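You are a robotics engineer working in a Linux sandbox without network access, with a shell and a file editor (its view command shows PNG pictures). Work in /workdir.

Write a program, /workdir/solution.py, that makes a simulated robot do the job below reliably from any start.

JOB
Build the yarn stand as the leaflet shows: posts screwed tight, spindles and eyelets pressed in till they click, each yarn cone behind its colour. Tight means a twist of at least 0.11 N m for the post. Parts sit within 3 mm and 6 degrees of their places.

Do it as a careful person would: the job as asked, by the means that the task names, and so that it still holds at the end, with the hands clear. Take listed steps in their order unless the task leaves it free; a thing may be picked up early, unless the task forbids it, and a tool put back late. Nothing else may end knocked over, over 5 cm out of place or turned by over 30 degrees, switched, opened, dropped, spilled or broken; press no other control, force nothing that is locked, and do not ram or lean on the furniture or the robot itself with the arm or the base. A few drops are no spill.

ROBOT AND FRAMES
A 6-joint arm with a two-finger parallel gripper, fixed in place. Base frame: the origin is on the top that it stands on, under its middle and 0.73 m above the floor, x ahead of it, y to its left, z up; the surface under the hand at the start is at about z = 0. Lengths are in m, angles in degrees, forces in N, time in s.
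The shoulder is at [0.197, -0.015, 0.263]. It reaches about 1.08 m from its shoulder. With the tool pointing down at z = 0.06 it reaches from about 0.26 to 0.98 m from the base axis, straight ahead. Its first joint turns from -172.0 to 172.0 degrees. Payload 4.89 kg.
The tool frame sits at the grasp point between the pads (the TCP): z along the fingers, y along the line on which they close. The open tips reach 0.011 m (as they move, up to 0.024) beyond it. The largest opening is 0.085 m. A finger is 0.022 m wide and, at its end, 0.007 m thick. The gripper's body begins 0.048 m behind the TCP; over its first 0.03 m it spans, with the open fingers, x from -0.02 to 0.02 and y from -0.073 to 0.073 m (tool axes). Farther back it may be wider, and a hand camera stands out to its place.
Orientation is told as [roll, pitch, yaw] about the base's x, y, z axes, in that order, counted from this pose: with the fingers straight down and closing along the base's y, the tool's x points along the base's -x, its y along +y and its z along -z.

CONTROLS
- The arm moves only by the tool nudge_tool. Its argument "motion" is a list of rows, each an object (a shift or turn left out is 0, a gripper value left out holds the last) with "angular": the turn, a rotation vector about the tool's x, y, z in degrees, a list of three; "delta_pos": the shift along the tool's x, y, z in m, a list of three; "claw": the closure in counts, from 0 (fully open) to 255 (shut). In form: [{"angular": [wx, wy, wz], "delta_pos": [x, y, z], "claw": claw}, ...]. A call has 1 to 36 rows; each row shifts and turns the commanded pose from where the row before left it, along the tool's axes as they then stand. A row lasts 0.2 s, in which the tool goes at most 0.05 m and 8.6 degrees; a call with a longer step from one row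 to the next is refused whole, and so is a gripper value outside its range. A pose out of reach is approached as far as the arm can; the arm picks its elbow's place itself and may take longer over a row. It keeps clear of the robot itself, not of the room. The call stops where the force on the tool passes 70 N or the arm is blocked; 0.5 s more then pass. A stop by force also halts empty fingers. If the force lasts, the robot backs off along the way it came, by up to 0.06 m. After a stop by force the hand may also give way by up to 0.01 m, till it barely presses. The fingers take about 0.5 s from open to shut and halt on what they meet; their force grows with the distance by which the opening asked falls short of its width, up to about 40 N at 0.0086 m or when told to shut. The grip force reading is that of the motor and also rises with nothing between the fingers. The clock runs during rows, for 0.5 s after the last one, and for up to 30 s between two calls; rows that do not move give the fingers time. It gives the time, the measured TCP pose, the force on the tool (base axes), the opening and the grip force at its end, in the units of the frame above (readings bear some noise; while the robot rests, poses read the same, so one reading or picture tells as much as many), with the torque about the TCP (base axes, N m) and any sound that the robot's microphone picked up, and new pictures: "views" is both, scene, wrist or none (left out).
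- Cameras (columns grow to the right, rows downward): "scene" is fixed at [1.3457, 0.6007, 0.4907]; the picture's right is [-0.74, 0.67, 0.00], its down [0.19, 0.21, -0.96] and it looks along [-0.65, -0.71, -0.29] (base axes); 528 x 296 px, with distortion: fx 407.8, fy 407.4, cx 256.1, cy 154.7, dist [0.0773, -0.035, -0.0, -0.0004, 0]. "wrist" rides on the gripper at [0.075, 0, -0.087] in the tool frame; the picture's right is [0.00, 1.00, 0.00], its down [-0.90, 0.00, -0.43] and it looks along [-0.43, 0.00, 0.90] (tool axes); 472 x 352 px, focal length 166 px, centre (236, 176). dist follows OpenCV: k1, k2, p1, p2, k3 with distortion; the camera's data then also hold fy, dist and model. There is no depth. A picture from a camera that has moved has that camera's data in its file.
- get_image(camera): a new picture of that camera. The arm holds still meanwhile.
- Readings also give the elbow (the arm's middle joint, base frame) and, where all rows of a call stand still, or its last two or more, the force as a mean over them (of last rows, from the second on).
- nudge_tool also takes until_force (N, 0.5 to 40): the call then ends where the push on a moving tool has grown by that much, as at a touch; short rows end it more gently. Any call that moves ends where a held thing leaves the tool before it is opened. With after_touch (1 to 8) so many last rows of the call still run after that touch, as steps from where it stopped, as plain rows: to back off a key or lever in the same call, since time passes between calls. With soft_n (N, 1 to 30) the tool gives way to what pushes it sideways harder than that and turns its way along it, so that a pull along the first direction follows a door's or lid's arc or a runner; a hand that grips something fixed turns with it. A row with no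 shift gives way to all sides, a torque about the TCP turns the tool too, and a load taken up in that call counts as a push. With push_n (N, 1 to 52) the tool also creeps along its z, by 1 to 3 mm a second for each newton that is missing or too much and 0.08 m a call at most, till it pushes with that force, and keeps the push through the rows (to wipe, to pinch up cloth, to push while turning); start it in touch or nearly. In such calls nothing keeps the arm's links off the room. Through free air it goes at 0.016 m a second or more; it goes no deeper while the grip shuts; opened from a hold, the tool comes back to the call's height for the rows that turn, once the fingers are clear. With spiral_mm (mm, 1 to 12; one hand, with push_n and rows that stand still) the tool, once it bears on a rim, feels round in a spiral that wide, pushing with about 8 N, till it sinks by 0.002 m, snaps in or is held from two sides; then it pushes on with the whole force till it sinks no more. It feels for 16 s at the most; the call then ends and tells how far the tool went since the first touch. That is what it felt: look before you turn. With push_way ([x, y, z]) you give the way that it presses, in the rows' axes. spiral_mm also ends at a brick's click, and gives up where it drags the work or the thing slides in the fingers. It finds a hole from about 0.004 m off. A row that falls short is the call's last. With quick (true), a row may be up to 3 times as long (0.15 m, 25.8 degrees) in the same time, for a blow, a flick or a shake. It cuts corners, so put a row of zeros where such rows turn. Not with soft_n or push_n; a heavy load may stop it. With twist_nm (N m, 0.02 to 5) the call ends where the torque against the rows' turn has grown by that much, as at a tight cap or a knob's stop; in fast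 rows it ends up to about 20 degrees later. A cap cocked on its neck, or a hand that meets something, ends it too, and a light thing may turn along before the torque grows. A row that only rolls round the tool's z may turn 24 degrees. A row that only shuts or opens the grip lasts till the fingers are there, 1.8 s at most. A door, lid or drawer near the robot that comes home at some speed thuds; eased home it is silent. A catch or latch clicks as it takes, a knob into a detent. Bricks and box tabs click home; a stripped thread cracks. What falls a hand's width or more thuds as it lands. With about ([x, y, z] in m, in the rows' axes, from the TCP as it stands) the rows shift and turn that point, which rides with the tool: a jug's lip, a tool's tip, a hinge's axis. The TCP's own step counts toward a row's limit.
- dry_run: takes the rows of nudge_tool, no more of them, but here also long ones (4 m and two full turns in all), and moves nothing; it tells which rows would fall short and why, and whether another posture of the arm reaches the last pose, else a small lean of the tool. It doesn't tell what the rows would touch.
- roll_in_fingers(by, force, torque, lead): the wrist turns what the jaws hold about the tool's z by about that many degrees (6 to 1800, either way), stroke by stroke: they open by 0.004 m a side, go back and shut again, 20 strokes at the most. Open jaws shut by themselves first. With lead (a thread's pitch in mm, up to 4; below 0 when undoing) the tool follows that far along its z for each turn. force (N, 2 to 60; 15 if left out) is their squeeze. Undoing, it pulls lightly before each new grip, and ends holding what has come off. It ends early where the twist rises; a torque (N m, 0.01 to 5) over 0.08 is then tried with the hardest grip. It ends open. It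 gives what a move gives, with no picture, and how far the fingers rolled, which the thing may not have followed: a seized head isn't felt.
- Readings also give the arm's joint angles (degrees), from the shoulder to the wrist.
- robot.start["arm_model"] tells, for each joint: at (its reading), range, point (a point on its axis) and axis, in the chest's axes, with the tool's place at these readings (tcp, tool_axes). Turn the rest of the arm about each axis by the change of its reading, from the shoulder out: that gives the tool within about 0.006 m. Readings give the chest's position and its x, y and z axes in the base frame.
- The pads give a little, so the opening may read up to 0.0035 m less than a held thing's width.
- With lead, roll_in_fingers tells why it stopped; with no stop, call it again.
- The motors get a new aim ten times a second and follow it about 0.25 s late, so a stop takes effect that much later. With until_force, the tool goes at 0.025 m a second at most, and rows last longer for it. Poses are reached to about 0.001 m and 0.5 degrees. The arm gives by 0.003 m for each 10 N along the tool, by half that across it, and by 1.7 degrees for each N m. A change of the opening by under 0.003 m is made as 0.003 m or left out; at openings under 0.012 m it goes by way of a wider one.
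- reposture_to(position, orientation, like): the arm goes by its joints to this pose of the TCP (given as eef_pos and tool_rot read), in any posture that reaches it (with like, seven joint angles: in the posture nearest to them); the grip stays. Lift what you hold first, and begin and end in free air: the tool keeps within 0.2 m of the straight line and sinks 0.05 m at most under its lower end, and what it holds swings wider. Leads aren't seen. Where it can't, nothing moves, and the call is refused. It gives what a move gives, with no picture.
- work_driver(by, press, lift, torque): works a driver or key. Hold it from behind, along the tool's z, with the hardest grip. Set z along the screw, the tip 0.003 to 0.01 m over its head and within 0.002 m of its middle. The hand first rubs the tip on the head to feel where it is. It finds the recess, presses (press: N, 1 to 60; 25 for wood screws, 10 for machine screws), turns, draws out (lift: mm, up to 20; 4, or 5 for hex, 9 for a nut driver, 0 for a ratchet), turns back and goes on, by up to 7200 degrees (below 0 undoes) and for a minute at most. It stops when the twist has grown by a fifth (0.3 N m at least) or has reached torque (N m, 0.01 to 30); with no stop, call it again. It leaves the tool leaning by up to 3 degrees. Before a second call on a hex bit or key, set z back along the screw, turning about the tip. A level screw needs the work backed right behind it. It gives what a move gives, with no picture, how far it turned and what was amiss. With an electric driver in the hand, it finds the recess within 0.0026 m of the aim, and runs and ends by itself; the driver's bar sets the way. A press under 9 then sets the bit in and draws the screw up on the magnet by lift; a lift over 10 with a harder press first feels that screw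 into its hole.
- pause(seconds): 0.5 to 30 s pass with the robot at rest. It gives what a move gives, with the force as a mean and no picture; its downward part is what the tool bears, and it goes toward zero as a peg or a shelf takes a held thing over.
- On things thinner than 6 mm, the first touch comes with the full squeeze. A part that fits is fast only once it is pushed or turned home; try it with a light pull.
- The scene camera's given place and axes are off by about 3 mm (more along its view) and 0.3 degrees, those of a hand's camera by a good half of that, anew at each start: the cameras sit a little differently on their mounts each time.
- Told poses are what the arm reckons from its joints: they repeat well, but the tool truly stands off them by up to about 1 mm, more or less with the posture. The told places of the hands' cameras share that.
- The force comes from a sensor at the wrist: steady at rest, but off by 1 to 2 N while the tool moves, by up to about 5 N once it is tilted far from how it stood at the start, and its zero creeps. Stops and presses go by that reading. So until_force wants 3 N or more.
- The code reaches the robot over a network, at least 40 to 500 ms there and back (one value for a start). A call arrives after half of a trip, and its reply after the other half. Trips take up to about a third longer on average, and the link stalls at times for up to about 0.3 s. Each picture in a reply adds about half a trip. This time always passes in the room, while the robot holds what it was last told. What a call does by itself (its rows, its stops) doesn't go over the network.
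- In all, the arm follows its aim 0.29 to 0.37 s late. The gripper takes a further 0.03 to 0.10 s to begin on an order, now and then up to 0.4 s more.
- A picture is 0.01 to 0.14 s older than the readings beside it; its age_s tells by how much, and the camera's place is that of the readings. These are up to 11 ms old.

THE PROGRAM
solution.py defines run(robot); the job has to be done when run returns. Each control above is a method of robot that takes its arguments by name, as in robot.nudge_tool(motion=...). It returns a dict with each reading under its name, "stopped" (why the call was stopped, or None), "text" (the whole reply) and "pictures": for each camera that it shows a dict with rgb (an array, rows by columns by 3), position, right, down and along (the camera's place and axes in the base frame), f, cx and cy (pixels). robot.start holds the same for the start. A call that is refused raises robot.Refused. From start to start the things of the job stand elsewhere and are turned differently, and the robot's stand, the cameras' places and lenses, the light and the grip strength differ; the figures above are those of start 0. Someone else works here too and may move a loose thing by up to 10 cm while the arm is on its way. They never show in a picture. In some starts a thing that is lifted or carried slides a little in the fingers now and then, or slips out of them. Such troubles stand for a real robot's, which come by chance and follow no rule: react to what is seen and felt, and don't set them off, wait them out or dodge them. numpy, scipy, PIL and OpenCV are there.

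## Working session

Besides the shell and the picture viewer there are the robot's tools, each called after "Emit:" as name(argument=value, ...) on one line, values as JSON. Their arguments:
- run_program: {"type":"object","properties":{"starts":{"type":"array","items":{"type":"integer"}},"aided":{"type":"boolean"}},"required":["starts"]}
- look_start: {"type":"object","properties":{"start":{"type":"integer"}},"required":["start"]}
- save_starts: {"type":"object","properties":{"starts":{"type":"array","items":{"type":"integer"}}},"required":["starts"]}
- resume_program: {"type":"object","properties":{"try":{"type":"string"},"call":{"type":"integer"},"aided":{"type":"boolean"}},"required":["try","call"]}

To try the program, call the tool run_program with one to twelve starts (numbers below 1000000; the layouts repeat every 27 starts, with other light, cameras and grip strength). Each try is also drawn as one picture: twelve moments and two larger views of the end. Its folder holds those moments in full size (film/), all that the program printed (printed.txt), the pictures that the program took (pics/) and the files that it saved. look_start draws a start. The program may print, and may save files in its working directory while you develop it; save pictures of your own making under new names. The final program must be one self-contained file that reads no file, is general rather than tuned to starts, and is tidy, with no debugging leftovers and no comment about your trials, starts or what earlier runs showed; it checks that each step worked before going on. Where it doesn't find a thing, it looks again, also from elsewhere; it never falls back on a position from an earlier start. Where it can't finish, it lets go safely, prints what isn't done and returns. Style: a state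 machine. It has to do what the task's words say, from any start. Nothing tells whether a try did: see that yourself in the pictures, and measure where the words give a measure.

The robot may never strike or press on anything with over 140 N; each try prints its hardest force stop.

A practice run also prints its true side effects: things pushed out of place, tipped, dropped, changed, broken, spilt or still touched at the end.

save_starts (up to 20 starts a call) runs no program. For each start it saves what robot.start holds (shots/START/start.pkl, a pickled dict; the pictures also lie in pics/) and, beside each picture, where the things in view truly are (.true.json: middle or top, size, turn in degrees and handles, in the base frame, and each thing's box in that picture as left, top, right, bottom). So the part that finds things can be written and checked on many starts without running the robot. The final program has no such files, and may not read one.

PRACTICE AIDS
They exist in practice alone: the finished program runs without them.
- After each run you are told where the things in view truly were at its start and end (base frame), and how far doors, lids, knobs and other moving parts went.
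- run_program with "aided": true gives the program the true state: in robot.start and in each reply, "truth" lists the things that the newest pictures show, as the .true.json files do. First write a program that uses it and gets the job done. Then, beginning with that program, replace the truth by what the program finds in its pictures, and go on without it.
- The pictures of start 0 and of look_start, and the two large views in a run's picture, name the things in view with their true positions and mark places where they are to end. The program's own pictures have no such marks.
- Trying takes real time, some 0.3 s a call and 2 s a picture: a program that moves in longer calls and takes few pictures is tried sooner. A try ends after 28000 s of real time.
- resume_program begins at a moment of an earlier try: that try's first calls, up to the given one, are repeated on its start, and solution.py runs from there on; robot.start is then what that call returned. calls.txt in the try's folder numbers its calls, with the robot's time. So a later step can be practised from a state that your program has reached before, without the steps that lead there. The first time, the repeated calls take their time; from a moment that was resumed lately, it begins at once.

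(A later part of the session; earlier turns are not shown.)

```bash
cd /workdir; cat dev/src/f_plan.py
```

```text
# ---------------------------------------------------------------- keeping clear

TRAVEL_FLOOR = 0.125        # nothing that travels hangs lower, so it clears all but the posts
ROOMY = 0.04                # more room than this is no better
FREE = 0.032                # room enough to travel at speed
CLOSEST = 0.003             # less room than this is too little

# The robot's own plate, mast and column.
ROBOT = [(Box(low, high), Pose()) for low, high in (
    ((-0.14, -0.21, 0.06), (0.148, 0.135, 0.10)), ((-0.12, -0.20, 0.1), (-0.06, -0.14, 1.3)),
    ((-0.005, -0.065, 0.1), (0.125, 0.065, 0.33)))]
# The rest is told in the kit's frame: on the table, under the middle of the base as it is laid out.
WALL, WINDOW = Box((-2, -1, -1), (2, -0.348, 2)), Box((-2, -1, 0.21), (2, -0.308, 2))
LEAFLET, LEAFLET_PLACE = Box((-0.218, -0.15, 0), (0.208, 0, 0.305)), Pose((0, -0.160, 0), turn(X, 29.5))
TABLE, MAT = Box((-2, -2, -1), (2, 2, 0)), Box((-0.37, -0.152, -1), (0.37, 0.166, MAT_TOP))
RACKS = [Box((u - 0.013, 0.022, -1), (u + 0.013, 0.121, RACK_TOP)) for u in (-0.245, -0.305)] + [
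    Box((0.067, -0.121, -1), (0.163, -0.095, RACK_TOP)), Box((0.209, 0.102, -1), (0.362, 0.132, 0.019))]


def nearest(points, solids):
    """The distance of each point from the nearest of some shapes at their poses."""
    return np.min([shape.distance(pose.local(points)) for shape, pose in solids], axis=0)


def ground_height(points, ground):
    """The height of the topmost of some level boxes under each point."""
    heights = np.zeros(len(points))
    for box, pose in ground:
        local = pose.local(points) * [1, 1, 0] + box.high[2] * Z
        heights = np.maximum(heights, (box.distance(local) < 1e-6) * pose(local)[:, 2])
    return heights


@dataclass
class Obstacles:
    points: np.ndarray      # all over the parts
    room: list              # shapes and poses of the wall, the window and the leaflet
    ground: list            # shapes and poses of what parts rest on
    barred: list            # tool poses at which the arm has met something


class Load:
    """What moves with the tool: the hand at some opening, and a part at its place in the hand."""

    def __init__(self, opening, shape=None, grip=None):
        fingers = finger_boxes(opening)
        self.lows, self.highs = np.array(fingers + BODY_BOXES).transpose(1, 0, 2)
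        self.tips = np.concatenate([lattice(*box) for box in fingers[:4]])
        self.bulk = np.concatenate([lattice(*box, 0.025) for box in fingers[4:] + BODY_BOXES])
        self.shape, self.grip = shape, grip
        self.front = self.tips if shape is None else np.concatenate([self.tips, grip(shape.skin)])

    def lowest(self, tool):
        return min(tool(self.front)[:, 2].min(), tool(self.bulk)[:, 2].min())

    def clearance(self, tool, obstacles):
        """The least room round the arm, the hand and the part; the fingertips may be at the ground."""
        balls, radii = link_balls(tool)
        bulk = np.concatenate([balls[:28], tool(self.bulk)])
        sizes = np.r_[radii[:28], np.zeros(len(self.bulk))]
        local = tool.local(obstacles.points)
        near = local[(np.abs(local[:, 0] - 0.02) < 0.12) & (np.abs(local[:, 1]) < 0.115) & (local[:, 2] < 0.065)]
        gaps = [ROOMY,
                box_distance(near[:, None], self.lows, self.highs).min(initial=ROOMY),
                (cdist(obstacles.points, balls[:18]) - radii[:18]).min(initial=ROOMY),
                (nearest(bulk, ROBOT + obstacles.room + obstacles.ground[:2]) - sizes).min(),
                nearest(tool(self.front), ROBOT + obstacles.room).min(),
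                (nearest(balls[28:], obstacles.room + obstacles.ground[:1]) - radii[28:]).min()]
        if self.shape is not None:
            part = tool @ self.grip
            gaps += [self.shape.distance(part.local(obstacles.points)).min(initial=ROOMY),
                     (self.shape.distance(part.local(balls[6:])) - radii[6:]).min()]
        return min(gaps + [distance_between(pose, tool) - 0.015 for pose in obstacles.barred])


SIDESTEPS = [(i, j, k) for i in (-1, 0, 1) for j in (-1, 0, 1) for k in (0, 1) if i or j or k]


def way_out(tool, load, obstacles, step=0.02):
    """The shortest and roomiest steps from a pose to a place where the load may travel freely."""
    @lru_cache(maxsize=None)
    def room_at(node):
        pose = tool.shifted(step * np.array(node))
        return load.clearance(pose, obstacles) if overreach(pose) <= overreach(tool) else -1

    least, lowest = min(room_at((0, 0, 0)) - 0.002, 0.012), load.lowest(tool)
    queue, done = [(0, 0, [(0, 0, 0)])], set()
    while queue and len(done) < 400:
        _, cost, way = heapq.heappop(queue)
        here = way[-1]
        if room_at(here) > FREE and lowest + step * here[2] > TRAVEL_FLOOR:
            return [tool.shifted(step * np.array(node)) for node in way]
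        if here in done:
            continue
        done.add(here)
        for sidestep in SIDESTEPS:
            node = tuple(a + b for a, b in zip(here, sidestep))
            if node not in done and room_at(node) > least:
                lack = max(FREE - room_at(node), 0)
                further = cost + step * np.linalg.norm(sidestep) + 20 * lack ** 2 + 0.3 * lack
                left = max(TRAVEL_FLOOR - lowest - step * node[2], 0) + lack
                heapq.heappush(queue, (further + 1.5 * left, further, way + [node]))
    return [tool]


def way_across(a, b, load, obstacles):
    """Waypoints from one free pose to another, over or round whatever is in between."""
    def tightest(waypoints):
        poses = [pose for p, q in zip(waypoints, waypoints[1:]) for pose in between(p, q, 0.015, 6)]
        return min(((load.clearance(pose, obstacles), pose) for pose in poses), key=lambda t: t[0])

    options = []
    for height in (0, 0.17, 0.215, 0.26, 0.31):
        left, right = (within_reach(p.shifted(max(height - load.lowest(p), 0) * Z)) for p in (a, b))
        way = [a, left, right, b]
        room, pose = tightest(way)
        if room < FREE - 0.005 and height > 0.2:
            way.insert(2, way_out(pose, load, obstacles)[-1])
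            room = tightest(way)[0]
        options.append((room, way))
        if room > FREE - 0.005:
            break
    return max(options, key=lambda option: option[0])


def plan_route(start, goal, load, obstacles):
    """Poses, one for each row, from the start to the goal; None if there is no safe way."""
    least = min(load.clearance(start, obstacles) - 0.002, load.clearance(goal, obstacles) - 0.002, 0.012)
    if distance_between(start, goal) < 0.045:
        direct = between(start, goal, 0.02)
        if min(load.clearance(pose, obstacles) for pose in direct) > least:
            return direct
    out, into = way_out(start, load, obstacles), way_out(goal, load, obstacles)[::-1]
    room, waypoints = way_across(out[-1], into[0], load, obstacles)
    route = straightened(out)[1:]
    for a, b in zip(waypoints, waypoints[1:]):
        if distance_between(a, b) > 0.001:
            route += route[-1:] + between(a, b)
    print('   route %d+%d rows of %d, room %.3f ends %.3f' % (len(out), len(into), len(route), room, least))  # DBG
    return route + straightened(into) if room > least else None


def straightened(steps):
    """The same way in fewer rows: two like steps become one, though not near its ends."""
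    kept, skipped = steps[:1], True
    for before, here, after in zip(steps, steps[1:], steps[2:-1]):
        skipped = not skipped and np.allclose(before.p + after.p, 2 * here.p) and \
            np.linalg.norm(after.p - before.p) < 0.045
        kept += [] if skipped else [here]
    return kept + steps[max(len(steps) - 2, 1):]


# ---------------------------------------------------------------- how each part is handled

@dataclass(frozen=True)
class Handling:
    tips: float         # height of the fingertips in the part's own frame when it is taken standing
    width: float        # the opening when it is held so
    squeeze: float      # how much less than its width is asked for
    seat: float         # height of its origin over the base's top when it is built in
    entry: float        # height over the seat at which it would land on the rim
    inside: float       # height over the seat below which it has surely entered
    pinches: tuple      # heights in its own frame at which it may be taken when it has fallen
    lying: tuple        # the angles of its axis to the upright at which it rests when it has fallen
    standing: tuple     # the angles from which it comes to stand when it is let go


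HANDLING = {
    POST: Handling(0.115, 0.020, 1, -0.009, 0.009, 0.0070, (0.085, 0.11, 0.06), (90,), ()),
    SPINDLE: Handling(0.048, 0.012, 1, -0.012, 0.012, 0.0085, (0.055, 0.07, 0.04), (90,), ()),
    HOLDER: Handling(0.018, 0.023, 0.008, 0, 0.082, 0.070, (0.026, 0.008), (112, 180), (0, 15, 30)),
    CONE: Handling(0.0545, 0.0405, 0.0055, 0.0085, 0.0735, 0.060, (0.055, 0.045), (96.5,), (0, 10)),
    BAR: Handling(-0.0115, 0.030, 1, 0.154, 0.018, 0.014, (), (), ()),
    EYELET: Handling(0.0106, 0.022, 1, 0.1452, 0.0088, 0.0066, (0.016, 0.013), (90, 180), (0, 6)),
}
BAR_HOLDS = [(along, higher) for along in (0, 0.02, -0.02, 0.05, -0.05) for higher in (0, 0.003)]
HOPELESS = -0.05            # the merit of a pose that is not worth trying
STEEPEST = 62               # the tool's greatest lean


@dataclass
class Grasp:
    part: Pose          # the part, its y along the line on which the fingers close
    tool: Pose          # in the part's frame
    width: float        # the opening when it is held
    opening: float      # on the way in
    value: float = 0.0

    @property
    def pose(self):
        return self.part @ self.tool

    @property
    def pinch(self):
        """The height in the part's frame about which it would swing in the fingers."""
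        return self.tool((0, 0, tip_reach(self.width) - 0.008))[2]


def spins(shape):
    """The turns about its own axis that leave a part as it was."""
    return [Pose(R=turn(Z, a)) for a in range(0, 360, 180 if shape is BAR else 10)]


def has_fallen(pose):
    return angle(pose.axis, Z) > 40


def merit(tool, load, obstacles, roll):
    """How good a tool pose is, mainly as the room round it and along its way back."""
    if not (reachable(tool) and reachable(tool.shifted(0.02 * Z)) and angle(tool.axis, -Z) < STEEPEST):
        return -1.0
    room = load.clearance(tool, obstacles)
    if room > 0:
        room = min(room, *(load.clearance(tool.shifted(d), obstacles) for d in (0.02 * Z, -0.06 * tool.axis)))
    _, last, span = posture(tool)
    return (min(room, 0.02) + 0.1 * room + 10 * min(room - CLOSEST, 0)
            - 0.2 * max(span - 0.785, 0) - 1.5e-5 * abs(last - roll))


def backed_off(tool, opening, shape, part, gap):
    """The tool drawn back along its axis till the fingertips are that far from a part."""
    points = tool.local(part(shape.skin))
    depth = points[np.abs(points[:, 0]) < 0.03 + gap, 2].min(initial=tip_reach(opening))
    return tool.shifted(-(tip_reach(opening) + gap - depth) * tool.axis)


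def standing_holds(thing):
    """Costs, tool poses in the part's frame and widths of the ways to hold a part that stands."""
    how = HANDLING[thing.shape]
    for tilt in (0, 7, -7, 14, -14, 19, -19, 23, -23, 28, -28, 35, -35):
        R = turn(Y, tilt) @ DOWN
        for along, higher in BAR_HOLDS if thing.shape is BAR else BAR_HOLDS[:1]:
            touch = np.array([0, 0, tip_reach(how.width)])
            tips = np.array([along, 0, how.tips + higher])
            if thing.shape in (BAR, EYELET):
                # So low a part is taken near the lower corner of the pads.
                touch[0] = np.clip(-tilt / 2500, -0.007, 0.007)
                tips[2] += (0.011 - abs(touch[0])) * abs(R[2, 0])
            yield 0.0003 * abs(tilt) + 0.06 * abs(along) + higher, Pose(tips - R @ touch, R), how.width


def fallen_holds(thing):
    """The same for a part that has fallen. The less the tool is tilted to it, the sooner it stands."""
    shape = thing.shape
    pad = lattice((-0.011, 0, -0.06), (0.011, 0, 0), 0.001)
    for rank, pinch in enumerate(HANDLING[shape].pinches):
        for tilt in np.outer(np.arange(38, 160, 8), (1, -1)).ravel():
            R = turn(Y, tilt) @ DOWN
            tips = Pose(pinch * Z + 0.008 * R[:, 2], R)
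            x, _, h = tips(pad).T
            radii = shape.radius_at(h) * (h > 0) * (h < shape.height)
            widest = np.argmax(radii ** 2 - x ** 2)
            if abs(x[widest]) < 0.002 and (abs(tilt) > 80 or h.min() > 0.002):
                width = 2 * radii[widest]
                cost = 0.0002 * (abs(tilt) - 38) + 0.001 * rank + 0.002 * (tilt < 0)
                yield cost, tips @ Pose(-tip_reach(width) * Z), width


def plan_grasp(thing, obstacles, roll):
    """The best way to take a part; None if there is none."""
    if has_fallen(thing.pose):
        holds, poses = fallen_holds(thing), [thing.pose @ spin for spin in spins(thing.shape)]
        if angle(thing.pose.axis, Z) < 150:
            level = unit(np.cross(thing.pose.axis, Z))
            poses = [Pose(thing.pose.p, np.array([np.cross(y, thing.pose.axis), y, thing.pose.axis]).T)
                     for y in (level, -level)]
    else:
        holds, poses = standing_holds(thing), [thing.pose @ spin for spin in spins(thing.shape)]
    options = sorted(((cost + 0.009 - spare, tool, width, width + 2 * spare + 0.002)
                      for cost, tool, width in holds for spare in (0.009, 0.0045, 0.0025)), key=lambda o: o[0])
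    grasps = []
    for cost, tool, width, opening in options:
        if sum(g.value > 0.018 - cost for g in grasps) >= 2:
            break
        load, shut = Load(opening), Load(width)
        for pose in poses:
            grasp = Grasp(pose, tool, width, opening)
            tips = np.concatenate([grasp.pose(load.tips), grasp.pose(shut.tips)])
            sunk = max(0.0014 - nearest(tips, obstacles.ground).min(), 0)
            grasp.tool = tool.shifted(sunk * pose.R[2])
            eye, middle = grasp.pose(CAMERA_MOUNT.p), pose(grasp.pinch * Z[None])
            deep = middle[0, 2] - tips[:, 2].min() - sunk
            if deep > 0.0035 and not any(shape.blocks(place.local(middle), place.local(eye))[0]
                                         for shape, place in ROBOT + obstacles.room):
                grasp.value = merit(grasp.pose, load, obstacles, roll) - cost
                grasps.append(grasp)
    return max((g for g in grasps if g.value > HOPELESS), key=lambda g: g.value, default=None)


def plan_placing(seat, shape, grip, opening, obstacles, roll):
    """The turn of a held part about its seat's axis that leaves the hand most room, or None."""
    load, entry = Load(opening), HANDLING[shape].entry

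    def value(spin):
        tool = seat @ spin @ grip.inverse()
        above = tool.shifted((entry + 0.02) * Z)
        return (merit(tool, load, obstacles, roll) - (not reachable(above))
                + min(load.clearance(above, obstacles) - 0.02, 0))

    best = max(spins(shape), key=value)
    print('   placing value %.4f' % value(best))  # DBG
    return best if value(best) > HOPELESS else None


def plan_touching(point, opening, obstacles, roll):
    """The best tool pose with the fingertips on a point."""
    load, tips = Load(opening), Pose(-tip_reach(opening) * Z)
    options = [Pose(point, turn(Z, yaw) @ DOWN) @ tips for yaw in range(0, 360, 10)]
    return max(options, key=lambda tool: merit(tool, load, obstacles, roll))


def free_spots(near, obstacles):
    """Level places in the middle of the kit's space with room round them, the best first."""
    kit = obstacles.ground[0][1]
    spots = kit(lattice((-0.36, -0.13, 0), (0.36, 0.26, 0), 0.015)[::2])
    spots[:, 2] = ground_height(spots, obstacles.ground)
    level = np.all([np.abs(ground_height(spots + side, obstacles.ground) - spots[:, 2]) < 0.001
                    for side in circle(0, 0.034, 8)[0]], axis=0) & (spots[:, 2] < MAT_TOP + 0.001)
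    room = np.minimum(cdist(spots[:, :2], obstacles.points[:, :2]).min(axis=1),
                      nearest(spots + 0.08 * Z, ROBOT + obstacles.room) - 0.04)
    reach = np.linalg.norm((spots - SHOULDER)[:, :2], axis=1)
    worth = (np.minimum(room, 0.11) - 0.1 * np.linalg.norm((spots - near)[:, :2], axis=1)
             - 0.3 * np.maximum(np.abs(reach - 0.55) - 0.12, 0))
    chosen = []
    for i in np.argsort(-worth):
        if level[i] and room[i] > 0.045 and all(np.linalg.norm(spots[i] - spot) > 0.1 for spot in chosen):
            chosen.append(spots[i])
    return chosen


def plan_setting_down(thing, grip, opening, obstacles, roll):
    """A pose on a free spot in which a held part comes to stand, or else to lie; None if there is none."""
    shape, how = thing.shape, HANDLING[thing.shape]
    load, holding = Load(opening), Load(how.width)
    spots = free_spots(thing.pose.p, obstacles)[:3]
    for leans in (how.standing, how.lying[:1]):
        options = []
        for spot, lean, heading in product(spots, {s * a for a in leans for s in (1, -1)}, range(0, 360, 20)):
            pose = resting(shape, turn(Z, heading) @ turn(Y, lean), spot)
            tool = pose @ grip.inverse()
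            if min(load.lowest(tool), holding.lowest(tool)) > spot[2] + 0.0012:
                cost = 0.0003 * abs(lean) * (leans is how.standing) + 0.0001 * angle(tool.axis, -Z)
                options.append((merit(tool, load, obstacles, roll) - cost, pose))
        worth, pose = max(options, key=lambda option: option[0], default=(HOPELESS, None))
        print('   set down worth %.4f' % worth)  # DBG
        if worth > -0.012:
            return pose
    return None
```

```bash
cd /workdir; cat dev/src/g_bench.py dev/src/z_debug.py
```

```text
# ---------------------------------------------------------------- what lies where

PLAUSIBLE, CERTAIN = 0.42, 0.55     # agreements
KIT = {POST: 2, SPINDLE: 4, HOLDER: 4, CONE: 4, BAR: 1, EYELET: 4}
OVERVIEWS = [(0.52, -0.15, 0.45), (0.42, -0.25, 0.48), (0.5, 0.2, 0.45), (0.7, -0.1, 0.42)]
# Viewpoints in the base's frame: x, y, z and the hand's yaw.
TOURS = [
    [(0.25, 0, 0.24, -90), (0, 0.02, 0.31, -90), (-0.27, -0.12, 0.27, -90), (-0.25, 0.1, 0.25, -70)],
    [(-0.3, -0.05, 0.24, -20), (-0.2, 0.22, 0.26, -120), (0.1, 0.25, 0.28, -90), (0.3, 0.1, 0.24, -30)],
    [(0.25, -0.08, 0.26, 0), (0, -0.05, 0.3, -130), (-0.4, -0.15, 0.26, -140), (-0.3, 0.1, 0.3, 170)],
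]


@dataclass(eq=False)
class Thing:
    shape: object
    pose: Pose                  # relative to the base once it is built in
    colour: str = ''
    built_in: bool = False


class Bench:
    """The room, the base and the parts, as the pictures show them."""

    def __init__(self, arm):
        self.arm, self.base, self.things, self.labels = arm, None, [], []
        self.room, self.floor, self.barred = [], [(TABLE, Pose())], []

    def pose_of(self, thing):
        return self.base @ thing.pose if thing.built_in else thing.pose

    def loose(self, shape):
        return [t for t in self.things if t.shape is shape and not t.built_in]

    def bar(self):
        return next(t for t in self.things if t.shape is BAR)

    def parts(self, *but):
        return [(t.shape, self.pose_of(t)) for t in self.things if t not in but]

    def screens(self, *but):
        """All that may hide a part from the camera."""
        return self.parts(*but) + self.floor[2:] + self.room + ROBOT[:1] + [(BASE, self.base)]

    def ground(self, *but):
        """All that a part may lie on."""
        boards = [(t.shape, t.pose) for t in self.loose(BAR) if t not in but]
        return self.floor + boards + ([(BASE, self.base)] if self.base else [])

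    def obstacles(self, *but):
        solids = self.parts(*but) + [(BASE, self.base or Pose(-Z))]
        return Obstacles(np.concatenate([pose(shape.skin) for shape, pose in solids]),
                         self.room, self.ground(*but), list(self.barred))

    # -------------------------------------------------- getting about

    def can_travel(self, goal, onward, load, but=()):
        """Tells whether there is a safe way to the goal, and on from there, that the arm can follow."""
        route = plan_route(self.arm.aim, goal, load, self.obstacles(*but))
        return route is not None and self.arm.can_follow(route + [onward])

    def travel(self, goal, load, opening=None, but=()):
        """Goes to the goal, keeping clear of everything. Tells whether it got there."""
        arm = self.arm
        route = plan_route(arm.aim, goal, load, self.obstacles(*but))
        if route is None:
            return False
        route = [arm.aim] + route
        if arm.follow(route[1:], opening):
            arm.ease_aim()
            return True
        if not arm.lost_hold:
            here = int(np.argmin([distance_between(arm.pose, pose) for pose in route]))
            self.barred.append(route[min(here + 1, len(route) - 1)])
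            arm.follow(route[max(here - 2, 0):here][::-1] or route[:1])
        return False

    def look_from(self, tool):
        """A picture from the nearest pose to that one at which the empty hand is in the clear."""
        roll = posture(tool)[1]
        tool = within_reach(tool @ Pose(R=turn(Z, np.clip(roll, -150, 150) - roll)))
        load = Load(FULL_OPENING)
        self.travel(way_out(tool, load, self.obstacles())[-1], load, FULL_OPENING)
        return self.arm.look()

    def look_at(self, place, distance, bearing=None):
        """A picture of a place from the handiest pose, if need be with the camera at a bearing from it."""
        load, obstacles, options = Load(FULL_OPENING), self.obstacles(), []
        screens = self.room + ROBOT[:1] + [(s, pose) for s, pose in self.parts() if s.height > 0.05]
        for heading in range(0, 360, 30) if bearing is None else bearing + np.array([0, -20, 20, -45, 45]):
            for lean, farther in ((22, 0), (22, 0.05), (38, 0), (38, 0.06), (22, 0.12)):
                eye = place + (distance + farther) * turn(Z, heading) @ turn(Y, lean) @ Z
                hidden = any(s.blocks(pose.local([place + 0.02 * Z]), pose.local(eye))[0] for s, pose in screens)
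                for yaw in heading + np.array([180, 90, -90]):
                    tool = pointing((0, 0, 0), yaw)
                    tool = tool.shifted(eye - tool(CAMERA_MOUNT.p))
                    if reachable(tool):
                        cost = (0.05 * hidden + 0.1 * farther + 0.0002 * lean + 0.004 * (yaw != heading + 180)
                                + 4e-5 * abs(posture(tool)[1] - self.arm.roll)
                                + 0.0002 * abs(0 if bearing is None else heading - bearing))
                        options.append((cost - min(load.clearance(tool, obstacles), 0.025), tool))
        if not options:
            return self.look_from(pointing(place + distance * Z, 0))
        self.travel(min(options, key=lambda o: o[0])[1], load, FULL_OPENING)
        return self.arm.look()

    def tour(self, viewpoints):
        heading = np.degrees(np.arctan2(self.base.R[1, 0], self.base.R[0, 0]))
        return [self.look_from(pointing(self.base(v[:3]), heading + v[3])) for v in viewpoints]

    # -------------------------------------------------- the base

    def spot_base(self, view):
        """Searches a view for the base. Tells whether it is there."""
        others = [(t.shape, t.pose) for t in self.things if not t.built_in]
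        found = [fit([view], BASE, pose, (0.01, 0.01, 0, 0, 0, 3), others)
                 for pose in find_boards([view], BASE, BASE_TOP, view.tool.p, 0.7)]
        pose, quality = max(found, key=lambda f: f[1], default=(None, 0))
        note(self.arm, 'spot base', view, BASE, pose, quality)  # DBG
        if quality > 0.48:
            self.base = pose
        return quality > 0.48

    def refit_base(self, view):
        """Follows small moves of the base. Tells whether it is about where it was."""
        pose, quality = fit([view], BASE, self.base, (0.003, 0.003, 0, 0, 0, 1), self.parts())
        note(self.arm, 'base', view, BASE, pose, quality, self.base)  # DBG
        if quality > PLAUSIBLE:
            self.base = pose
        return quality > PLAUSIBLE

    def refit_built_in(self, thing, view):
        """Measures how a part that is built in sits within its play."""
        pose, quality = fit([view], thing.shape, self.pose_of(thing), (0.001, 0.001, 0.0003, 0.2, 0.1, 0.3),
                            self.parts(thing))
        note(self.arm, 'built in', view, thing.shape, pose, quality, self.pose_of(thing))  # DBG
        if quality > PLAUSIBLE:
            thing.pose = self.base.inverse() @ pose

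    def furnish(self):
        """Lays out the room round the base."""
        kit = Pose(self.base.p * [1, 1, 0], self.base.R)
        self.room = [(WALL, kit), (WINDOW, kit), (LEAFLET, kit @ LEAFLET_PLACE)]
        self.floor = [(box, kit) for box in [TABLE, MAT] + RACKS]

    def survey(self):
        """Finds the base and the parts, and calibrates the camera. Tells whether that worked."""
        for position in OVERVIEWS:
            overview = self.look_from(pointing(position, 0))
            if self.spot_base(overview):
                break
        else:
            return False
        self.furnish()
        views = [overview] + self.tour(TOURS[0])
        self.base, quality = calibrate(self.arm.camera, views, self.base)
        if quality < CERTAIN:
            return False
        self.furnish()
        for shape in KIT:
            self.search(shape, views)
        middle = pointing(self.base((-0.02, 0.02, 0.115)), 0)
        views += [self.look_from(middle @ Pose(R=turn(Z, roll - posture(middle)[1]))) for roll in (120, 0, -120)]
        self.base, quality = calibrate(self.arm.camera, views, self.base)
        self.labels = [yarn_colour(views, self.base(joined(rectangle(
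            (u - 0.026, LABEL_OFFSET - 0.008), (u + 0.026, LABEL_OFFSET + 0.008), 0, 0.004))[0]))
            for u in CONE_PLACES]
        print('survey', self.base.p, '%.2f' % quality, self.labels, Pose().step_to(self.arm.camera.error) * 1000)  # DBG
        return quality > CERTAIN and len(set(self.labels)) == len(CONE_PLACES)

    # -------------------------------------------------- the loose parts

    def standing(self, shape, views, centre, half):
        """Loose parts of this shape that the views show the right way up, the likeliest first."""
        screens = self.screens(*self.loose(shape))
        if shape is BAR:
            found = [fit_resting(views, BAR, pose, screens)
                     for pose in find_boards(views, BAR, 0.018, centre, half, self.base)]
            found.sort(key=lambda f: -f[1])
        else:
            found = find_standing(views, shape, centre, half, screens)
        print('   found', shape.name, ' '.join('%.2f(%.3f %.3f)' % (q, *p.p[:2]) for p, q in found[:KIT[shape] + 1]))  # DBG
        return [Thing(shape, pose, colour_of(views, shape, pose)) for pose, quality in found
                if quality > PLAUSIBLE and BASE.distance(self.base.local(pose.p) * [1, 1, 0]) > 0.004]

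    def search(self, shape, views):
        """Forgets the loose parts of this shape and finds them afresh."""
        found = self.standing(shape, views, self.base.p, 0.7)
        self.things = [t for t in self.things if t not in self.loose(shape)]
        self.things += found[:KIT[shape] - sum(t.shape is shape for t in self.things)]

    def refit(self, thing, view):
        """Measures a loose part in a close view. Tells whether it is about where it was."""
        pose, quality = fit_resting([view], thing.shape, thing.pose, self.screens(thing))
        note(self.arm, 'refit', view, thing.shape, pose, quality, thing.pose)  # DBG
        seen = quality > (CERTAIN if thing.shape is BAR else PLAUSIBLE)
        if seen:
            thing.pose = pose
        return seen

    def search_near(self, thing, view):
        """Looks for a part that stands near the place where it was. Tells whether it shows there."""
        for found in self.standing(thing.shape, [view], thing.pose.p, 0.3 if thing.shape is BAR else 0.14):
            if found.colour == thing.colour and all(np.linalg.norm(found.pose.p - t.pose.p) > 0.012
                                                    for t in self.loose(thing.shape) if t is not thing):
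                thing.pose = found.pose
                return True
        return False

    def look_again(self, thing):
        """Looks from further off for a part that is not where it was. Tells whether it is near there."""
        return self.search_near(thing, self.look_at(thing.pose.p, 0.27))

    def prospects(self, shape, colour, first, lost):
        """Loose parts of one kind: the known ones, then those that ever wider searches bring up."""
        for tour in [None] + TOURS:
            if tour:
                self.search(shape, self.tour(tour))
            yield from sorted((t for t in self.loose(shape) if t.colour == colour),
                              key=lambda t: (t is not first, np.linalg.norm(t.pose.p - self.base.p)))
# DBG
# DBG
np.set_printoptions(precision=2, suppress=True, linewidth=200)  # DBG
NOTES = []  # DBG
def note(arm, label, view, shape, pose, quality, prior=None):  # DBG
    if pose is None: return print('  ', label, 'nothing')  # DBG
    d = (prior or pose).step_to(pose) * [1000, 1000, 1000, 57.3, 57.3, 57.3]  # DBG
    true = [np.array(t['centre']) for t in view.truth or [] if t['name'] == shape.name]  # DBG
    mid = pose(Z * shape.height / 2 * (1 if isinstance(shape, Round) else -1))  # DBG
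    err = min(((mid - t) * 1000 for t in true), key=np.linalg.norm, default='')  # DBG
    print(f'   #{view.number} {label} {shape.name} q {quality:.2f}', d, 'err' * len(true[:1]), err)  # DBG
    NOTES.append((view.number, label, shape.name, pose.p, pose.R, quality, view.opening, Pose().step_to(arm.camera.error), (prior or pose).p, (prior or pose).R, view.truth))  # DBG
def save_notes(job):  # DBG
    pickle.dump({'notes': NOTES, 'gains': job.arm.camera.gains}, open('notes.pkl', 'wb'))  # DBG
IDS = {0: (0.127, -0.63, 0.324), 1: (0.543, 0.191, 0.29), 2: (0.445, -0.239, 0.345), 3: (0.483, 0.06, 0.322), 4: (0.425, -0.238, 0.3), 5: (0.222, -0.5, 0.264), 6: (0.429, -0.406, 0.34), 7: (0.534, -0.055, 0.315), 8: (0.295, -0.538, 0.26), 9: (0.513, -0.251, 0.317), 10: (0.168, -0.516, 0.328), 11: (0.516, -0.32, 0.337), 12: (0.13, -0.527, 0.294), 13: (0.588, 0.057, 0.311), 14: (0.485, -0.202, 0.304), 15: (0.554, -0.264, 0.35), 16: (0.448, 0.056, 0.335), 17: (0.438, -0.082, 0.318), 18: (0.443, -0.461, 0.297), 19: (0.235, -0.484, 0.325), 20: (0.512, -0.333, 0.292), 21: (0.43, -0.105, 0.276), 22: (0.253, -0.53, 0.309), 23: (0.511, -0.335, 0.352), 24: (0.574, -0.036, 0.333), 25: (0.49, -0.085, 0.32), 26: (0.32, -0.289, 0.312)}  # DBG
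MODES = {2: 'drop', 6: 'drop', 10: 'drop', 14: 'drop', 21: 'drop', 23: 'drop'}  # DBG
def mode(job):  # DBG
    p = np.array(job.arm.robot.start['eef_pos']); s = min(IDS, key=lambda k: np.linalg.norm(p - IDS[k]))  # DBG
    return MODES.get(s)  # DBG
RNG = np.random.default_rng(int(__import__('time').time() * 1e6) % 2 ** 31)  # DBG
def debug_steps(job):  # DBG
    steps = job.steps  # DBG
    if mode(job) == 'drop':  # DBG
        return [s for shape in (EYELET, SPINDLE, CONE, HOLDER, POST, BAR) for s in steps if s.shape is shape and not (shape is HOLDER and s.place < 0)]  # DBG
    return steps  # DBG
def raw(job, view):  # DBG
    return dict(rgb=(view.rgb / job.arm.camera.gains).round().astype(np.uint8), told=(view.told.p, view.told.R), f=view.focal, c=view.centre + 0.5, op=view.opening, truth=view.truth)  # DBG
def fling(job):  # DBG
    arm, bench, thing = job.arm, job.bench, job.thing  # DBG
    seat = bench.base @ job.step.seat  # DBG
    spin = plan_placing(seat, thing.shape, job.grip, job.grasp.opening, job.obstacles_at_seat(), arm.roll) or Pose()  # DBG
    route = plan_route(arm.aim, within_reach((seat @ spin @ job.grip.inverse()).shifted(0.11 * Z)), job.load(), bench.obstacles(thing))  # DBG
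    n = int(RNG.integers(2, max(3, len(route or []) - 1)))  # DBG
    if route:  # DBG
        poses = route[:n]; rows = rows_through([arm.aim] + poses)[:36]  # DBG
        rows[-2]['claw'] = arm.claw(job.grasp.width + 0.012)  # DBG
        arm.read(arm.robot.nudge_tool(motion=rows)); arm.aim = arm.pose  # DBG
    arm.grip(job.grasp.width + 0.012); arm.rest()  # DBG
    print('   FLUNG after', n, 'of', len(route or []), 'at', (arm.pose @ job.grip).p * 1000)  # DBG
def debug_state(job, state):  # DBG
    arm, bench, thing = job.arm, job.bench, job.thing  # DBG
    if state is State.CARRY and mode(job) == 'drop':  # DBG
        fling(job)  # DBG
        at = (arm.pose @ job.grip)(thing.shape.middle); job.grip = None  # DBG
        old = job.grasp.part; bench.things.remove(thing)  # DBG
        views = [bench.look_at(at * [1, 1, 0] + 0.015 * Z, 0.27)]  # DBG
        name = {'spindle': 'cone spindle'}.get(thing.shape.name, thing.shape.name)  # DBG
        known = [bench.pose_of(t)(t.shape.middle) for t in bench.things if t.shape is thing.shape] + [c for n, c in DROPPED if n == name]  # DBG
        new = [t for t in views[0].truth or [] if t['name'] == name and all(np.linalg.norm(np.array(t['centre']) - k) > 0.008 for k in known)]  # DBG
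        true = min(new, key=lambda t: np.linalg.norm(np.array(t['centre']) - at), default=None)  # DBG
        print('   LANDED', name, true and (np.round(np.array(true['centre']) - at * [1, 1, 0], 3).tolist(), true.get('yaw'), true.get('tilt')))  # DBG
        if true:  # DBG
            c = np.array(true['centre']); DROPPED.append((name, c))  # DBG
            b = float(RNG.uniform(0, 360))  # DBG
            views += [bench.look_at(c, 0.2, b), bench.look_at(c, 0.2, b + 120)]  # DBG
        pickle.dump(dict(shape=thing.shape.name, colour=thing.colour, at=at, old=(old.p, old.R), true=true, views=[raw(job, v) for v in views],  # DBG
                         gains=arm.camera.gains, error=Pose().step_to(arm.camera.error), base=(bench.base.p, bench.base.R), kit=(bench.floor[0][1].p, bench.floor[0][1].R),  # DBG
                         things=[(t.shape.name, t.pose.p, t.pose.R, t.colour) for t in bench.things], dropped=list(DROPPED)), open(f'drop{len(job.steps):02d}.pkl', 'wb'))  # DBG
        job.steps.pop(0)  # DBG
        return State.NEXT_STEP  # DBG
    return state  # DBG
DROPPED = []  # DBG
def debug_skip(job):  # DBG
    if job.step.attempts < ATTEMPTS: return False  # DBG
    bad = job.steps.pop(0)  # DBG
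    print('   SKIPPED', bad)  # DBG
    gone = {POST: (BAR, EYELET), BAR: (EYELET,)}.get(bad.shape, ())  # DBG
    same = {SPINDLE: (HOLDER, CONE), HOLDER: (CONE,)}.get(bad.shape, ())  # DBG
    job.steps = [s for s in job.steps if s.shape not in gone and not (s.shape in same and s.place == bad.place)]  # DBG
    return True  # DBG
import builtins  # DBG
def print(*a, **k):  # DBG
    with open('log.txt', 'a') as f: builtins.print(*a, **k, file=f)  # DBG
    if str(a[0] if a else '').startswith(('The yarn', 'Stopped', '   SKIP')): builtins.print(*a)  # DBG
```

```bash
cd /workdir; sed -n 1,290p dev/src/h_job.py
```

```text
# ---------------------------------------------------------------- the job

ATTEMPTS = 9                # for each step
TIGHT = 0.16                # N m; safely over the 0.11 that a post needs
HARDEST_PRESS = 52
CLICKING = (SPINDLE, EYELET)
# Where to try for a hole, from its measured middle.
PROBES = [np.zeros(3)] * 2 + [turn(Z, start + a) @ (radius * X)
                              for radius, start in ((0.0011, 0), (0.0022, 30), (0.0033, 0))
                              for a in (0, 180, 60, 240, 120, 300)]


class State(Enum):
    SURVEY = auto()
    NEXT_STEP = auto()
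    FIND = auto()
    TAKE = auto()
    SET_DOWN = auto()
    CARRY = auto()
    INSERT = auto()
    SCREW = auto()
    PRESS = auto()
    LOWER = auto()
    CHECK = auto()
    TAMP = auto()
    RETRY = auto()
    FINISH = auto()
    DONE = auto()


class Trouble(Exception):
    """A step went wrong, and has to be begun again."""


@dataclass(eq=False)
class Step:
    shape: object
    place: float                # along the base
    colour: str = ''
    attempts: int = 0
    fastened: bool = False

    def __str__(self):
        where = f'{self.place * 1000:+.0f} mm from the middle of the base'
        return f'{self.colour} {self.shape.name} at {where}'.strip()

    @property
    def seat(self):
        return Pose((self.place, 0, HANDLING[self.shape].seat))


class Job:
    def __init__(self, robot):
        self.arm = Arm(robot)
        self.bench = Bench(self.arm)
        self.steps = None           # what is left to do
        self.thing = None           # the part that the first of them is about
        self.grasp = None           # how it is taken
        self.grip = None            # its pose in the tool's frame while it is held, as last measured
        self.first_grip = None      # the same as it was taken, or after it last slid
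        self.held_opening = 0
        self.spin = Pose()          # its turn about its own axis at its seat
        self.lost = None            # where it was when it got lost
        self.trouble, self.doubts = '', []

    def run(self):
        state = State.SURVEY
        while state is not State.DONE:
            print(f'{self.arm.time:6.1f} {state.name}', self.step if state is State.FIND else '')  # DBG
            try:
                state = debug_state(self, state)  # DBG
                state = getattr(self, state.name.lower())()
            except Trouble as trouble:
                print('   TROUBLE', trouble)  # DBG
                self.trouble = str(trouble)
                state = State.RETRY
            save_notes(self)  # DBG

    @property
    def step(self):
        return self.steps[0]

    @property
    def how(self):
        return HANDLING[self.step.shape]

    # -------------------------------------------------- finding and taking a part

    def survey(self):
        if not any(self.bench.survey() for _ in range(3)):
            self.trouble = 'the base and its colour labels were not found'
            return State.FINISH
        outer_first = sorted(CONE_PLACES, key=lambda u: -abs(u))
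        self.steps = [Step(POST, u) for u in POST_PLACES]
        self.steps += [Step(shape, u) for shape in (SPINDLE, HOLDER) for u in outer_first]
        self.steps += [Step(CONE, u, colour) for u, colour in zip(CONE_PLACES, self.bench.labels)]
        self.steps += [Step(BAR, 0)] + [Step(EYELET, u) for u in CONE_PLACES]
        self.steps = debug_steps(self)  # DBG
        return State.NEXT_STEP

    def next_step(self):
        self.thing = None
        return State.FIND if self.steps else State.FINISH

    def find(self):
        """Picks a part for this step and measures it from close above."""
        step, lost, self.lost = self.step, self.lost, None
        for thing in self.bench.prospects(step.shape, step.colour, self.thing, lost):
            if self.close_in(thing):
                self.thing = thing
                return State.TAKE
        step.attempts += ATTEMPTS // 2
        raise Trouble(f'no {step.colour or "loose"} {step.shape.name} was found within reach')

    def hover(self, thing, gap):
        """The pose on the way into the grasp with the fingertips that far from the part."""
        grasp = self.grasp
        return within_reach(backed_off(grasp.pose, grasp.opening, thing.shape, grasp.part, gap))

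    def choose_grasp(self, thing, gap):
        """Plans how to take a part. Tells whether there is a way that the arm can follow."""
        obstacles = self.bench.obstacles(thing)
        for _ in range(10):
            grasp = plan_grasp(thing, obstacles, self.arm.roll)
            if grasp is None:
                break
            self.grasp = grasp
            print('   grasp value %.4f tilt %.0f op %.3f roll %.0f span %.3f' % (grasp.value, angle(grasp.pose.axis, -Z), grasp.opening, *posture(grasp.pose)[1:]))  # DBG
            if self.bench.can_travel(self.hover(thing, gap), grasp.pose, Load(grasp.opening)):
                return True
            obstacles.barred.append(grasp.pose)
        return False

    def close_in(self, thing):
        """Brings the open hand over a part, following it if it has moved. Tells whether it is there."""
        arm, bench = self.arm, self.bench
        gap = 0.2 if thing.shape is BAR else 0.025
        for _ in range(7):
            if not self.choose_grasp(thing, gap):
                return False
            if not bench.travel(self.hover(thing, gap), Load(self.grasp.opening), self.grasp.opening):
                continue
            view, before = arm.look(), thing.pose
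            if not bench.refit(thing, view):
                if not (bench.search_near(thing, view) or bench.look_again(thing)):
                    bench.things.remove(thing)
                    return False
            elif gap < 0.1 and np.linalg.norm(thing.pose.p - before.p) < 0.006 \
                    and angle(thing.pose.axis, before.axis) < 8:
                self.follow_part(thing)
                return True
            else:
                gap = 0.025
        return False

    def follow_part(self, thing):
        """Keeps the grasp as it is, at the part's newly measured pose."""
        old = self.grasp.part
        self.grasp.part = min((thing.pose @ spin for spin in spins(thing.shape)),
                              key=lambda pose: angle(pose.R[:, 0], old.R[:, 0]))
        thing.pose = self.grasp.part

    def take(self):
        """Puts the fingers round the part, closes them, and lifts it a little."""
        arm, bench, thing, grasp = self.arm, self.bench, self.thing, self.grasp
        arm.move(self.hover(thing, 0.006))
        if arm.feel(grasp.pose.p - arm.aim.p, 7):
            if np.linalg.norm(arm.pose.p - grasp.pose.p) > 0.004:
                bench.barred.append(arm.pose)
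                raise Trouble('the fingers met something on their way down')
            arm.move(arm.pose.shifted((tip_reach(grasp.width) - tip_reach(grasp.opening) + 0.001) * Z))
        for _ in range(2):
            if bench.refit(thing, arm.look()):
                self.follow_part(thing)
            miss = (arm.pose.p - grasp.pose.p) * [1, 1, 0]
            print('   grasp miss', (arm.pose.p - grasp.pose.p) * 1000)  # DBG
            if np.linalg.norm(miss) < 0.0012:
                break
            arm.move(arm.aim.shifted(-miss), until_force=7)
        arm.grip(max(grasp.width - self.how.squeeze, 0))
        arm.rest()
        print('   gripped %.4f of %.4f %.1f' % (arm.opening, grasp.width, arm.squeeze), arm.force, arm.torque)  # DBG
        if abs(arm.opening - grasp.width) > 0.0045:
            raise Trouble(f'the fingers did not close on the {thing.shape.name}')
        self.grip = self.first_grip = centred(arm.pose.inverse() @ thing.pose, grasp.pinch)
        self.held_opening = arm.opening
        lift = min(max(RACK_TOP + 0.008 - thing.pose(thing.shape.skin)[:, 2].min(), 0.016), 0.022)
        arm.move(arm.aim.shifted(lift * Z), stride=0.008)
        self.require_hold()
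        return State.SET_DOWN if has_fallen(thing.pose) and self.how.standing else State.CARRY

    # -------------------------------------------------- bringing it to its place

    def require_hold(self):
        if self.arm.lost_hold or self.arm.opening < self.held_opening - 0.0035:
            self.thing.pose, self.grip = self.arm.pose @ self.grip, None
            self.lost = self.thing.pose(self.thing.shape.middle)
            raise Trouble(f'the {self.thing.shape.name} slipped out of the fingers')

    def load(self):
        return Load(self.arm.opening, self.thing.shape, self.grip)

    def bring(self, goal):
        """Travels to the goal with the part in the hand. Tells whether it got there."""
        arrived = self.bench.travel(within_reach(goal), self.load(), but=[self.thing])
        self.require_hold()
        return arrived

    def measure_grip(self):
        """Measures the part in the fingers. Gives the picture."""
        self.require_hold()
        view, thing = self.arm.look(), self.thing
        grip, quality, moved = fit_in_hand(view, thing.shape, self.first_grip, self.grasp.pinch)
        note(self.arm, 'hand', view, thing.shape, view.tool @ grip, quality, view.tool @ self.first_grip)  # DBG
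        if quality > 0.3:
            self.grip = grip
        if quality > PLAUSIBLE and moved:
            self.first_grip = grip
        thing.pose = view.tool @ self.grip
        return view

    def put_down(self, pose):
        """Sets the held part down at a pose and lets go of it."""
        if self.bring((pose @ self.grip.inverse()).shifted(0.022 * Z)):
            self.measure_grip()
            self.arm.move((pose @ self.grip.inverse()).shifted(0.016 * Z), until_force=4)
            self.arm.feel(-0.024 * Z, 4, stride=0.002)
            self.require_hold()
            self.let_go()

    def set_down(self):
        """Stands a fallen part up on a free spot, or lays it down first, to take it anew."""
        bench, thing = self.bench, self.thing
        obstacles = bench.obstacles(thing)
        for _ in range(6):
            pose = plan_setting_down(thing, self.grip, self.grasp.opening, obstacles, self.arm.roll)
            if pose is None:
                break
            tool = pose @ self.grip.inverse()
            if bench.can_travel(tool.shifted(0.022 * Z), tool, self.load(), [thing]):
                self.put_down(pose)
            if self.grip is None:
                if not has_fallen(pose):
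                    thing.pose = Pose(pose.p)
                self.step.attempts += 1
                return State.FIND
            obstacles.barred.append(tool)
        raise Trouble(f'there is no room to stand the {thing.shape.name} up')

    def look_while_holding(self):
        """Measures the part in the fingers and the place that it goes to, in one picture."""
        bench, view = self.bench, self.measure_grip()
        if not bench.refit_base(view):
            bench.spot_base(view)
        if self.step.shape is EYELET:
            bench.refit_built_in(bench.bar(), view)

    def seat(self):
        """Where the part of this step belongs."""
        seat = self.bench.base @ self.step.seat
        if self.step.shape is EYELET:
            holes = self.bench.pose_of(self.bench.bar())([(u, 0, -EYELET_PIN) for u in CONE_PLACES])
            return Pose(min(holes, key=lambda hole: np.linalg.norm(hole - seat.p)), seat.R)
        return seat

    def tool_for(self, height, offset=0):
        """The tool's pose with the held part that high over its seat."""
        return (self.seat() @ self.spin @ self.grip.inverse()).shifted(height * Z + offset)

    def height(self):
        """How high the held part is over its seat."""
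        return self.arm.pose(self.grip.p)[2] - self.seat().p[2]

    def obstacles_at_seat(self):
        """The obstacles other than this step's part and those that it sits on."""
        return self.bench.obstacles(self.thing, *(
            t for t in self.bench.things
            if t.built_in and t.shape is not BAR and abs(t.pose.p[0] - self.step.place) < 0.01))

    def carry(self):
        """Brings the part over its seat, turned so that the hand has room there."""
        thing, refused = self.thing, []
        for _ in range(10):
            obstacles = self.obstacles_at_seat()
            obstacles.barred += refused
            spin = plan_placing(self.seat(), thing.shape, self.grip, self.grasp.opening, obstacles,
                                self.arm.roll)
            if spin is None:
```

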